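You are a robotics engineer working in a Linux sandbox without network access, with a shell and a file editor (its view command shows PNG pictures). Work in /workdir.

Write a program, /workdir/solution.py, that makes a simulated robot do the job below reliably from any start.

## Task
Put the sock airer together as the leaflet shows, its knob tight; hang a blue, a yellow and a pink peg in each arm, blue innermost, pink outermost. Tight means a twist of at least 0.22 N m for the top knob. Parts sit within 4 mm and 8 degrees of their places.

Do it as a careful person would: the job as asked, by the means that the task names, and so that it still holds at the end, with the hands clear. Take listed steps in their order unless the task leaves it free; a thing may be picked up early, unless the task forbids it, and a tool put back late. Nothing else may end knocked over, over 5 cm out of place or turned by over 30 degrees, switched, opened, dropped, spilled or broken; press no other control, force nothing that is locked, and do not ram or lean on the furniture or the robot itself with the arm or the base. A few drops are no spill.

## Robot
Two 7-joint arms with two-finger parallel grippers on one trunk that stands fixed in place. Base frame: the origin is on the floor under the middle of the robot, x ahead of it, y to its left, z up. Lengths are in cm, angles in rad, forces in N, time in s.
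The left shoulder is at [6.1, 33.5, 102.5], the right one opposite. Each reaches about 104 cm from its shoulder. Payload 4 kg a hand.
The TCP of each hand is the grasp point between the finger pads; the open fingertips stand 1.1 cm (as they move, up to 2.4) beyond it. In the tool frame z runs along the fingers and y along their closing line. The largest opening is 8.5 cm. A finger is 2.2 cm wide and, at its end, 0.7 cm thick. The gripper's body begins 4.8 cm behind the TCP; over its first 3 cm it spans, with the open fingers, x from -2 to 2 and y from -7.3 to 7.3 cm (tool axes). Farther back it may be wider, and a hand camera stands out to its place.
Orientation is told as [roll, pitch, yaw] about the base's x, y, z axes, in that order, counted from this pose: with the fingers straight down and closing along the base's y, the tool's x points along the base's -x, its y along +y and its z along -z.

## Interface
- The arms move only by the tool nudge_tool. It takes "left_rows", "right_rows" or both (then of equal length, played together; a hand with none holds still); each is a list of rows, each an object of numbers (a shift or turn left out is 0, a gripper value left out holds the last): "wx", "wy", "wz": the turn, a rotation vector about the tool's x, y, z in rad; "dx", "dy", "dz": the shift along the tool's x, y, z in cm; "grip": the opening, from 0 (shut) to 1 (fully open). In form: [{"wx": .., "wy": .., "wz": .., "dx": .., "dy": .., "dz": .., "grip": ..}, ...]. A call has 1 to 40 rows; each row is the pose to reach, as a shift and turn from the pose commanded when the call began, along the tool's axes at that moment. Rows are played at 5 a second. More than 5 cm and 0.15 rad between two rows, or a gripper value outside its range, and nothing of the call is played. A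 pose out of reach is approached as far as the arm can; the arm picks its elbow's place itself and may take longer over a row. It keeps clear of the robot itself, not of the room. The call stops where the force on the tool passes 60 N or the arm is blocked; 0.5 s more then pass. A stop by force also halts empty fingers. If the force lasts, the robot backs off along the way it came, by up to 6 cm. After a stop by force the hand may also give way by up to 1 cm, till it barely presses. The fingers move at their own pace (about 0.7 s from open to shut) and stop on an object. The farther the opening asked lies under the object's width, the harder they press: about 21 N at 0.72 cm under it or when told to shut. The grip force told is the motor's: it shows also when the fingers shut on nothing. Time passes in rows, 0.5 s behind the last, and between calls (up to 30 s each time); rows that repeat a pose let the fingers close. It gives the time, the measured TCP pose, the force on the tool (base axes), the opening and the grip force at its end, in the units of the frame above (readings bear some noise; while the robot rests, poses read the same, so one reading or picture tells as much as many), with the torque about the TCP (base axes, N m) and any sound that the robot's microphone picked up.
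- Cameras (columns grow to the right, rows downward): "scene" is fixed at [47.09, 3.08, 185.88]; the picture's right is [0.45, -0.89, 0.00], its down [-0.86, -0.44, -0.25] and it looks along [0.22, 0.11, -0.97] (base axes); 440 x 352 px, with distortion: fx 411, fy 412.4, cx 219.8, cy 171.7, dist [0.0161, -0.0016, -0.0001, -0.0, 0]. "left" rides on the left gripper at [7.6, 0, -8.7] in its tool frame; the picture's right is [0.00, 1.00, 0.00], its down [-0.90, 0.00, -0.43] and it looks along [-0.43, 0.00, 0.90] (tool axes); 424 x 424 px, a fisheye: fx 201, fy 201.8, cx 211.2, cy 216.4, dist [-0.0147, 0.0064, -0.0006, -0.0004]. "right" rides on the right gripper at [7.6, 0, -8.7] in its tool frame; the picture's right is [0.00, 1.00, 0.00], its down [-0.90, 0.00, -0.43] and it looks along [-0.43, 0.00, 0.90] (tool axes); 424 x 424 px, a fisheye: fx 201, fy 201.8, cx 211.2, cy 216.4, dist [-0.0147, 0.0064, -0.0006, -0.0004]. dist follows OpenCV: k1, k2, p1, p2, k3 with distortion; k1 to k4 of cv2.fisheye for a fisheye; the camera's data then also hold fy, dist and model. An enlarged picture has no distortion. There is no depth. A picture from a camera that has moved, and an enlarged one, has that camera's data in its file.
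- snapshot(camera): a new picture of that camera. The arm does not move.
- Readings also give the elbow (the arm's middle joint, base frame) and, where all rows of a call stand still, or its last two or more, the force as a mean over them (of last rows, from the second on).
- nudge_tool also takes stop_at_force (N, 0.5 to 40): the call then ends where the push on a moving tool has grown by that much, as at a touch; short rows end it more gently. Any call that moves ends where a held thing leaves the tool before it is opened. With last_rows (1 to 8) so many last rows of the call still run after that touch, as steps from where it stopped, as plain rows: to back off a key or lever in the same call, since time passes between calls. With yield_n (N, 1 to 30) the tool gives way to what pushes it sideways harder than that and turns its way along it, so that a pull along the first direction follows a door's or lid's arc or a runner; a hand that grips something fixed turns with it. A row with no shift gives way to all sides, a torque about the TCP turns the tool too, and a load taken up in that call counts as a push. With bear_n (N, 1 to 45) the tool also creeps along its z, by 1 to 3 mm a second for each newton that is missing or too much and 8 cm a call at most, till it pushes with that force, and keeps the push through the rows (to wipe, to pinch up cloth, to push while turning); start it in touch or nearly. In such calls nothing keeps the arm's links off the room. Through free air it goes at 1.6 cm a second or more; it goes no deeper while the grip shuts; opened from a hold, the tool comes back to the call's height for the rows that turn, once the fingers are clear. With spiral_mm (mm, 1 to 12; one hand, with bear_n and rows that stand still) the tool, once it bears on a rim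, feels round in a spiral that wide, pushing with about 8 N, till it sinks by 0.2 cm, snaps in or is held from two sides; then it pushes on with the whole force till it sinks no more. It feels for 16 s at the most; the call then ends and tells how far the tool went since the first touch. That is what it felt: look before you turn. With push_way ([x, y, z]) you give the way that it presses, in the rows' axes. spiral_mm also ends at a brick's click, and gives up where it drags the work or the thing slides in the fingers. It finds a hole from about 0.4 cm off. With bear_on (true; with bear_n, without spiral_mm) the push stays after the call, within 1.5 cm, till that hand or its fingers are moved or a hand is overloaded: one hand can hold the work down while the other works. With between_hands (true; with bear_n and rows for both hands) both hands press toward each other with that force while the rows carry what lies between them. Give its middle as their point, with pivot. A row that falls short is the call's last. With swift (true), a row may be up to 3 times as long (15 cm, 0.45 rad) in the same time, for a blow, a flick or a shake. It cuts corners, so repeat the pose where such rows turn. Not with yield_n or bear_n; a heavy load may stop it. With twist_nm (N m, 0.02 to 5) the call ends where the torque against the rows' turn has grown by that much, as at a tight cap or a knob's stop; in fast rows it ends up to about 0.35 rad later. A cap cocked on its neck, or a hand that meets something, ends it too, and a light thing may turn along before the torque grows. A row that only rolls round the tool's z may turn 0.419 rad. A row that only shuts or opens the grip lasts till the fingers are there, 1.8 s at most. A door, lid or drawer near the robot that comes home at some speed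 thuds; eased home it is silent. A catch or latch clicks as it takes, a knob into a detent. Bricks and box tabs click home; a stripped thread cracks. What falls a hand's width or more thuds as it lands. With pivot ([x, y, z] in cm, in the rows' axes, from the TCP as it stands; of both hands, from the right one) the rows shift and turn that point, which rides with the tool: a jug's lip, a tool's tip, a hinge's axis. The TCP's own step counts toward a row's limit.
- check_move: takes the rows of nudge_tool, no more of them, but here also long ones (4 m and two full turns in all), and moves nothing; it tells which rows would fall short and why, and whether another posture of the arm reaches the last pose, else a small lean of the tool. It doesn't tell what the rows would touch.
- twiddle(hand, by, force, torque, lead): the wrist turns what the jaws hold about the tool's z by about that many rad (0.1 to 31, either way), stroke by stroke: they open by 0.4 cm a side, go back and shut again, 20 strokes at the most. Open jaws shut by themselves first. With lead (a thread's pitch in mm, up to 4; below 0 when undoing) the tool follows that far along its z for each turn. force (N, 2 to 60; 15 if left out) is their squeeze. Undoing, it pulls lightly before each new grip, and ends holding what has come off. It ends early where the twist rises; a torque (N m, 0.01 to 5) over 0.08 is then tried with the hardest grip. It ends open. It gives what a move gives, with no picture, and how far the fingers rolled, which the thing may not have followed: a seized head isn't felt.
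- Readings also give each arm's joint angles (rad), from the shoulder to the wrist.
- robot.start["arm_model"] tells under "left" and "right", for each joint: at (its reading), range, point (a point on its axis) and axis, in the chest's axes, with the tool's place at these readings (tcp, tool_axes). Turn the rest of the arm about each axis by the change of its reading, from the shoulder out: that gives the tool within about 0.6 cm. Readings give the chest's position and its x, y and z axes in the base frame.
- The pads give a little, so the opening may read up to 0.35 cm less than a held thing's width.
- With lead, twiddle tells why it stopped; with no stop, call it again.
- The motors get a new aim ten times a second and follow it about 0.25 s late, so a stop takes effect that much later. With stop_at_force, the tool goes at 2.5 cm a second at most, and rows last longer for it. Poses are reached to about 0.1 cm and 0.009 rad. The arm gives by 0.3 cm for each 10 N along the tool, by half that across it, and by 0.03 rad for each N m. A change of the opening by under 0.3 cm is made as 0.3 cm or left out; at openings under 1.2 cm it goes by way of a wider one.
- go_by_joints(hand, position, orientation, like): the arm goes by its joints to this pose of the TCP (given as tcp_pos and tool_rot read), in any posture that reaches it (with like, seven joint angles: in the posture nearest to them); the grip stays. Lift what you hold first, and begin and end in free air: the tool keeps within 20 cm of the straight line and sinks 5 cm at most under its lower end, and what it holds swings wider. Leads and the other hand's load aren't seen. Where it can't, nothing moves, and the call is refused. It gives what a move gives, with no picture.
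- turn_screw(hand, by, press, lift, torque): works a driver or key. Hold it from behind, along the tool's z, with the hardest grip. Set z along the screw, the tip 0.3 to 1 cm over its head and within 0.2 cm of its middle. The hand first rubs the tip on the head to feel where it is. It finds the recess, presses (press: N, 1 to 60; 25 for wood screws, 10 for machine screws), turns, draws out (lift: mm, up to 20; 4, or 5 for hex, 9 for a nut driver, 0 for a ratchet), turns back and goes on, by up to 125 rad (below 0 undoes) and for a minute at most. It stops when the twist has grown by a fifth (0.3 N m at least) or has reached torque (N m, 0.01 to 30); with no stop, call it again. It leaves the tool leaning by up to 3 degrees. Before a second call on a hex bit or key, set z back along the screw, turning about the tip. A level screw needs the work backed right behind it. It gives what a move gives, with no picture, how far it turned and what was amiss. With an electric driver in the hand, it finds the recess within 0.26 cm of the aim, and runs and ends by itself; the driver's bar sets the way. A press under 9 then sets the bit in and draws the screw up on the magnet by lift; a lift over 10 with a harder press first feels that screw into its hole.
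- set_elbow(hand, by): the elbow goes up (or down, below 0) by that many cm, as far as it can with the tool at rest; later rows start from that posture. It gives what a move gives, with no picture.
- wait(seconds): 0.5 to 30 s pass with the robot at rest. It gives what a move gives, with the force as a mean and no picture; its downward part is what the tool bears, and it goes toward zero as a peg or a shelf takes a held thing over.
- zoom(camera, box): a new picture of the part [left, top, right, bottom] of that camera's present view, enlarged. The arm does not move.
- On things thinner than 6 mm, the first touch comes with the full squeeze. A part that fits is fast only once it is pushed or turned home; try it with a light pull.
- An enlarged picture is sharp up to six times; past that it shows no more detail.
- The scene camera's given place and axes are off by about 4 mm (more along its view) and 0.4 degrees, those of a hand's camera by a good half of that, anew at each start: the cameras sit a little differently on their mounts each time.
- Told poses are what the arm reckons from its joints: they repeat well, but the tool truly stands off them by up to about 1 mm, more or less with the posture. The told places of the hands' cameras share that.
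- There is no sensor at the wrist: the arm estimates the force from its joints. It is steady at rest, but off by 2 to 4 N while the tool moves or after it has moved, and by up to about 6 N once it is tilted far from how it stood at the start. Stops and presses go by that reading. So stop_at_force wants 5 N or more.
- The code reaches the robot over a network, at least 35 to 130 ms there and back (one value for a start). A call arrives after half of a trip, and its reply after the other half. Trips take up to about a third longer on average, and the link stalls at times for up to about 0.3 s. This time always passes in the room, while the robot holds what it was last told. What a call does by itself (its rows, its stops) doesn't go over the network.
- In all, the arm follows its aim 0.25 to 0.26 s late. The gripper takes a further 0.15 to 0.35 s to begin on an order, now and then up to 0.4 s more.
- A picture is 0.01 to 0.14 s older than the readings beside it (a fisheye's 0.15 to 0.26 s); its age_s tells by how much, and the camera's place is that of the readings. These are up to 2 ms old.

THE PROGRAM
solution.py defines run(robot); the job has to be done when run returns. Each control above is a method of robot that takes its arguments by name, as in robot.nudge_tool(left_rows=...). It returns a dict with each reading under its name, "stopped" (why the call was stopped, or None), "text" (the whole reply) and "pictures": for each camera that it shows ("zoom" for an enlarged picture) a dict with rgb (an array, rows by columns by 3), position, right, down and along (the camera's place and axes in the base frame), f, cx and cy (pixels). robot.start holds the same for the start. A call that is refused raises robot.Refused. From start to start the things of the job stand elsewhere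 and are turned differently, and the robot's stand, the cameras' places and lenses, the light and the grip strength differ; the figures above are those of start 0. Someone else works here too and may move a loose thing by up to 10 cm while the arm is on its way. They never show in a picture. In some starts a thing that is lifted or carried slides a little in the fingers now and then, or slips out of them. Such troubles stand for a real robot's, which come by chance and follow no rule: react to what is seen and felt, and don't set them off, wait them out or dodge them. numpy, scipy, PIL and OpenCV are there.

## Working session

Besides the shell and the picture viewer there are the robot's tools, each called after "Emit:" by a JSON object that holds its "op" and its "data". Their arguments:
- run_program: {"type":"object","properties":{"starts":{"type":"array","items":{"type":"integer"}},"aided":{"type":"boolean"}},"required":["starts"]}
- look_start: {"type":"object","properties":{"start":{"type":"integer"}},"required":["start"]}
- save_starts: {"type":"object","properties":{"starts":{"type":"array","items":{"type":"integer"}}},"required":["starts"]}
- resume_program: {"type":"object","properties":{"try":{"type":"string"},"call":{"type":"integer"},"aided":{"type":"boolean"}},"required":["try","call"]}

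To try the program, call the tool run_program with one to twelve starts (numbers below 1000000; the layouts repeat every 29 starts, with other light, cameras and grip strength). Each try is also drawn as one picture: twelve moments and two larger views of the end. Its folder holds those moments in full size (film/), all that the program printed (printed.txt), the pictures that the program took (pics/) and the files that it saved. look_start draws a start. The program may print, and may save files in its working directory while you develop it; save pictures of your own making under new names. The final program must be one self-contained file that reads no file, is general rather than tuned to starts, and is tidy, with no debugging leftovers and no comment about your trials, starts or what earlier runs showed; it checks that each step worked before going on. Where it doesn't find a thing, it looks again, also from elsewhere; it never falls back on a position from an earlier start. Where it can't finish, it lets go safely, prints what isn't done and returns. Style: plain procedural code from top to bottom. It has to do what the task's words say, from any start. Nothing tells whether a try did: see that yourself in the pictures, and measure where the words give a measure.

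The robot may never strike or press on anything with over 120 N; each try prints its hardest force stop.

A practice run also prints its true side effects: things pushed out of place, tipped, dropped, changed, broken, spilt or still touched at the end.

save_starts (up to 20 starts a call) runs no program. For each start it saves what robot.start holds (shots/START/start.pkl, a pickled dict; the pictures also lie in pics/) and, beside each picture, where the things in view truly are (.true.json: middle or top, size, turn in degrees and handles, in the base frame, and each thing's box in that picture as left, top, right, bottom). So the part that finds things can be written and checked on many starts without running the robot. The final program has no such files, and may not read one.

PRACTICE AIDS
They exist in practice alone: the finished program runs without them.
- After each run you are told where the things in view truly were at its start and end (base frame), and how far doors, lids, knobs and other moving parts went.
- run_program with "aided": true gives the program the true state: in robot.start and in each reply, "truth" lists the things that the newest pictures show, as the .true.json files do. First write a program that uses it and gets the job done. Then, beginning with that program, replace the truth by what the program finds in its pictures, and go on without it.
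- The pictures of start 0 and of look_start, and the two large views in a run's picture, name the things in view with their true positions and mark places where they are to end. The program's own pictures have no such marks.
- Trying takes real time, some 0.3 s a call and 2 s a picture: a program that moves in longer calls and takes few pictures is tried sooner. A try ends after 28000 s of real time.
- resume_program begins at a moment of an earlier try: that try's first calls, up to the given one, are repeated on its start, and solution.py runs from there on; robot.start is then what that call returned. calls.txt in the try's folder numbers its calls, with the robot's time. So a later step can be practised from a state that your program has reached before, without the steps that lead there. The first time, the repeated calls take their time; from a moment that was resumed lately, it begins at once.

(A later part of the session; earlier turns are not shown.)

View /workdir/pics/ends_063.png

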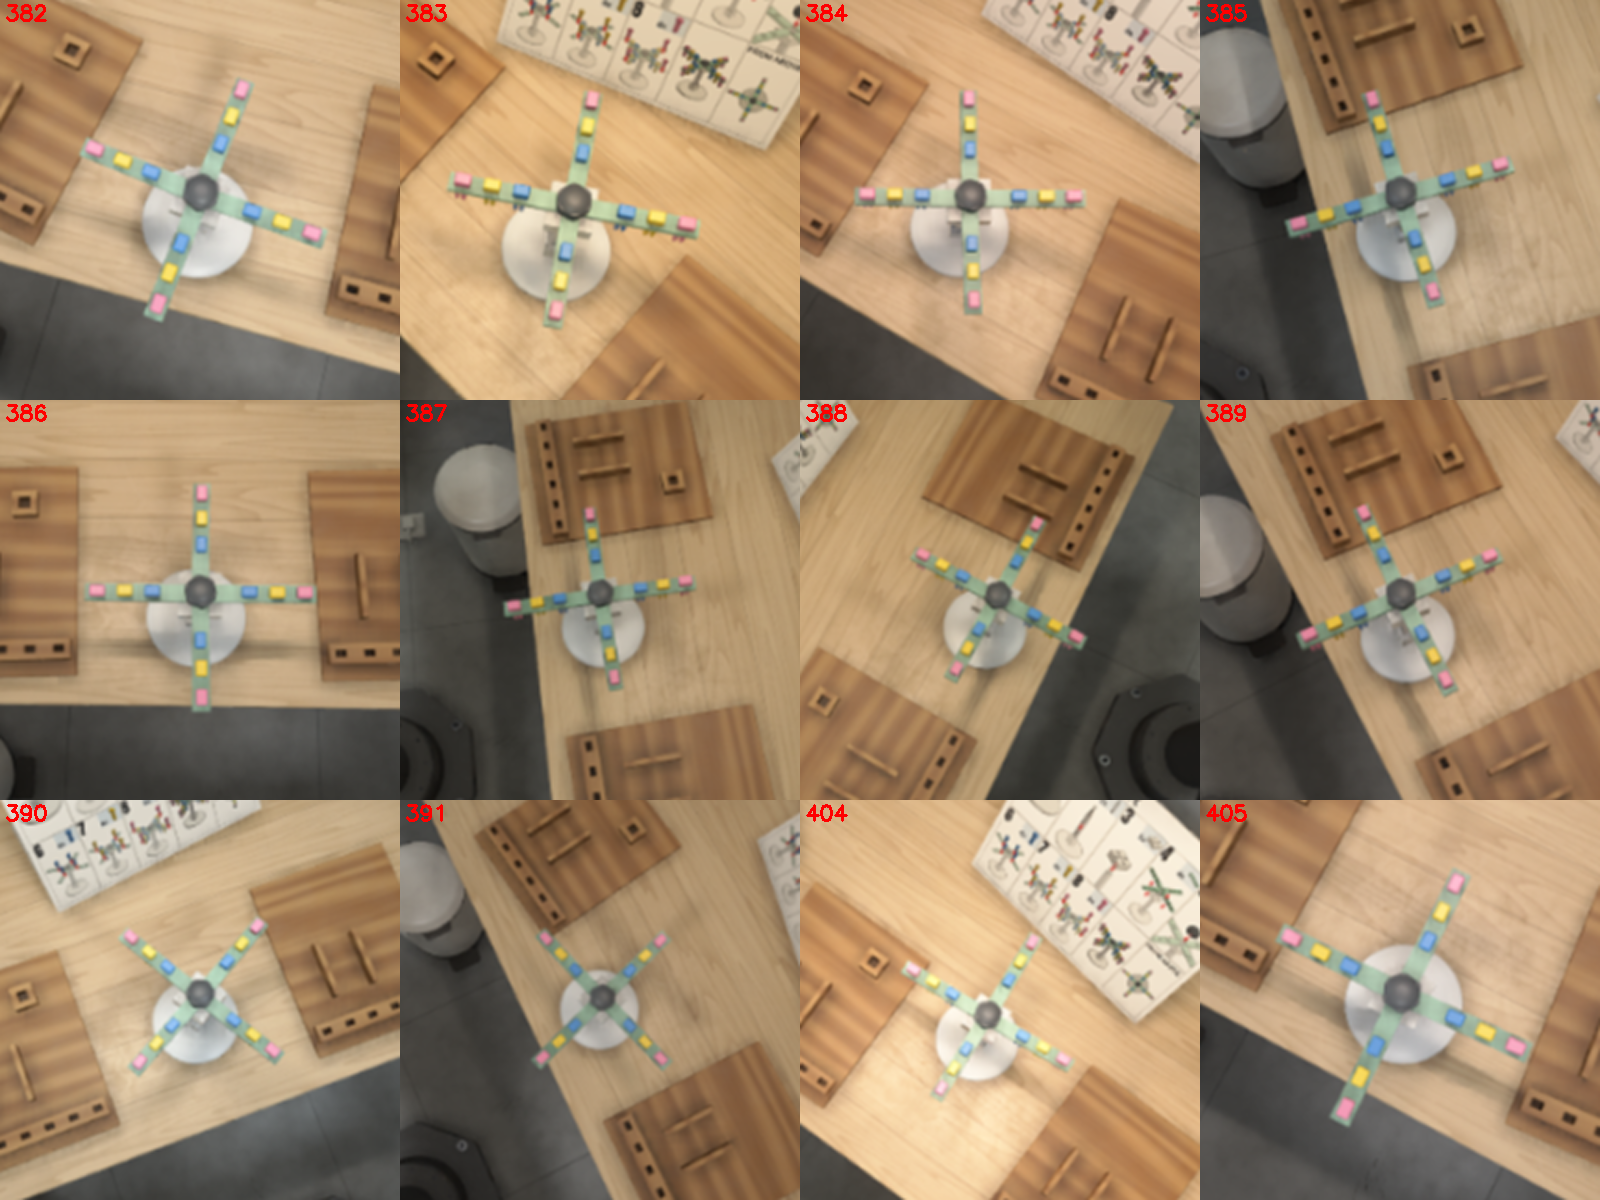

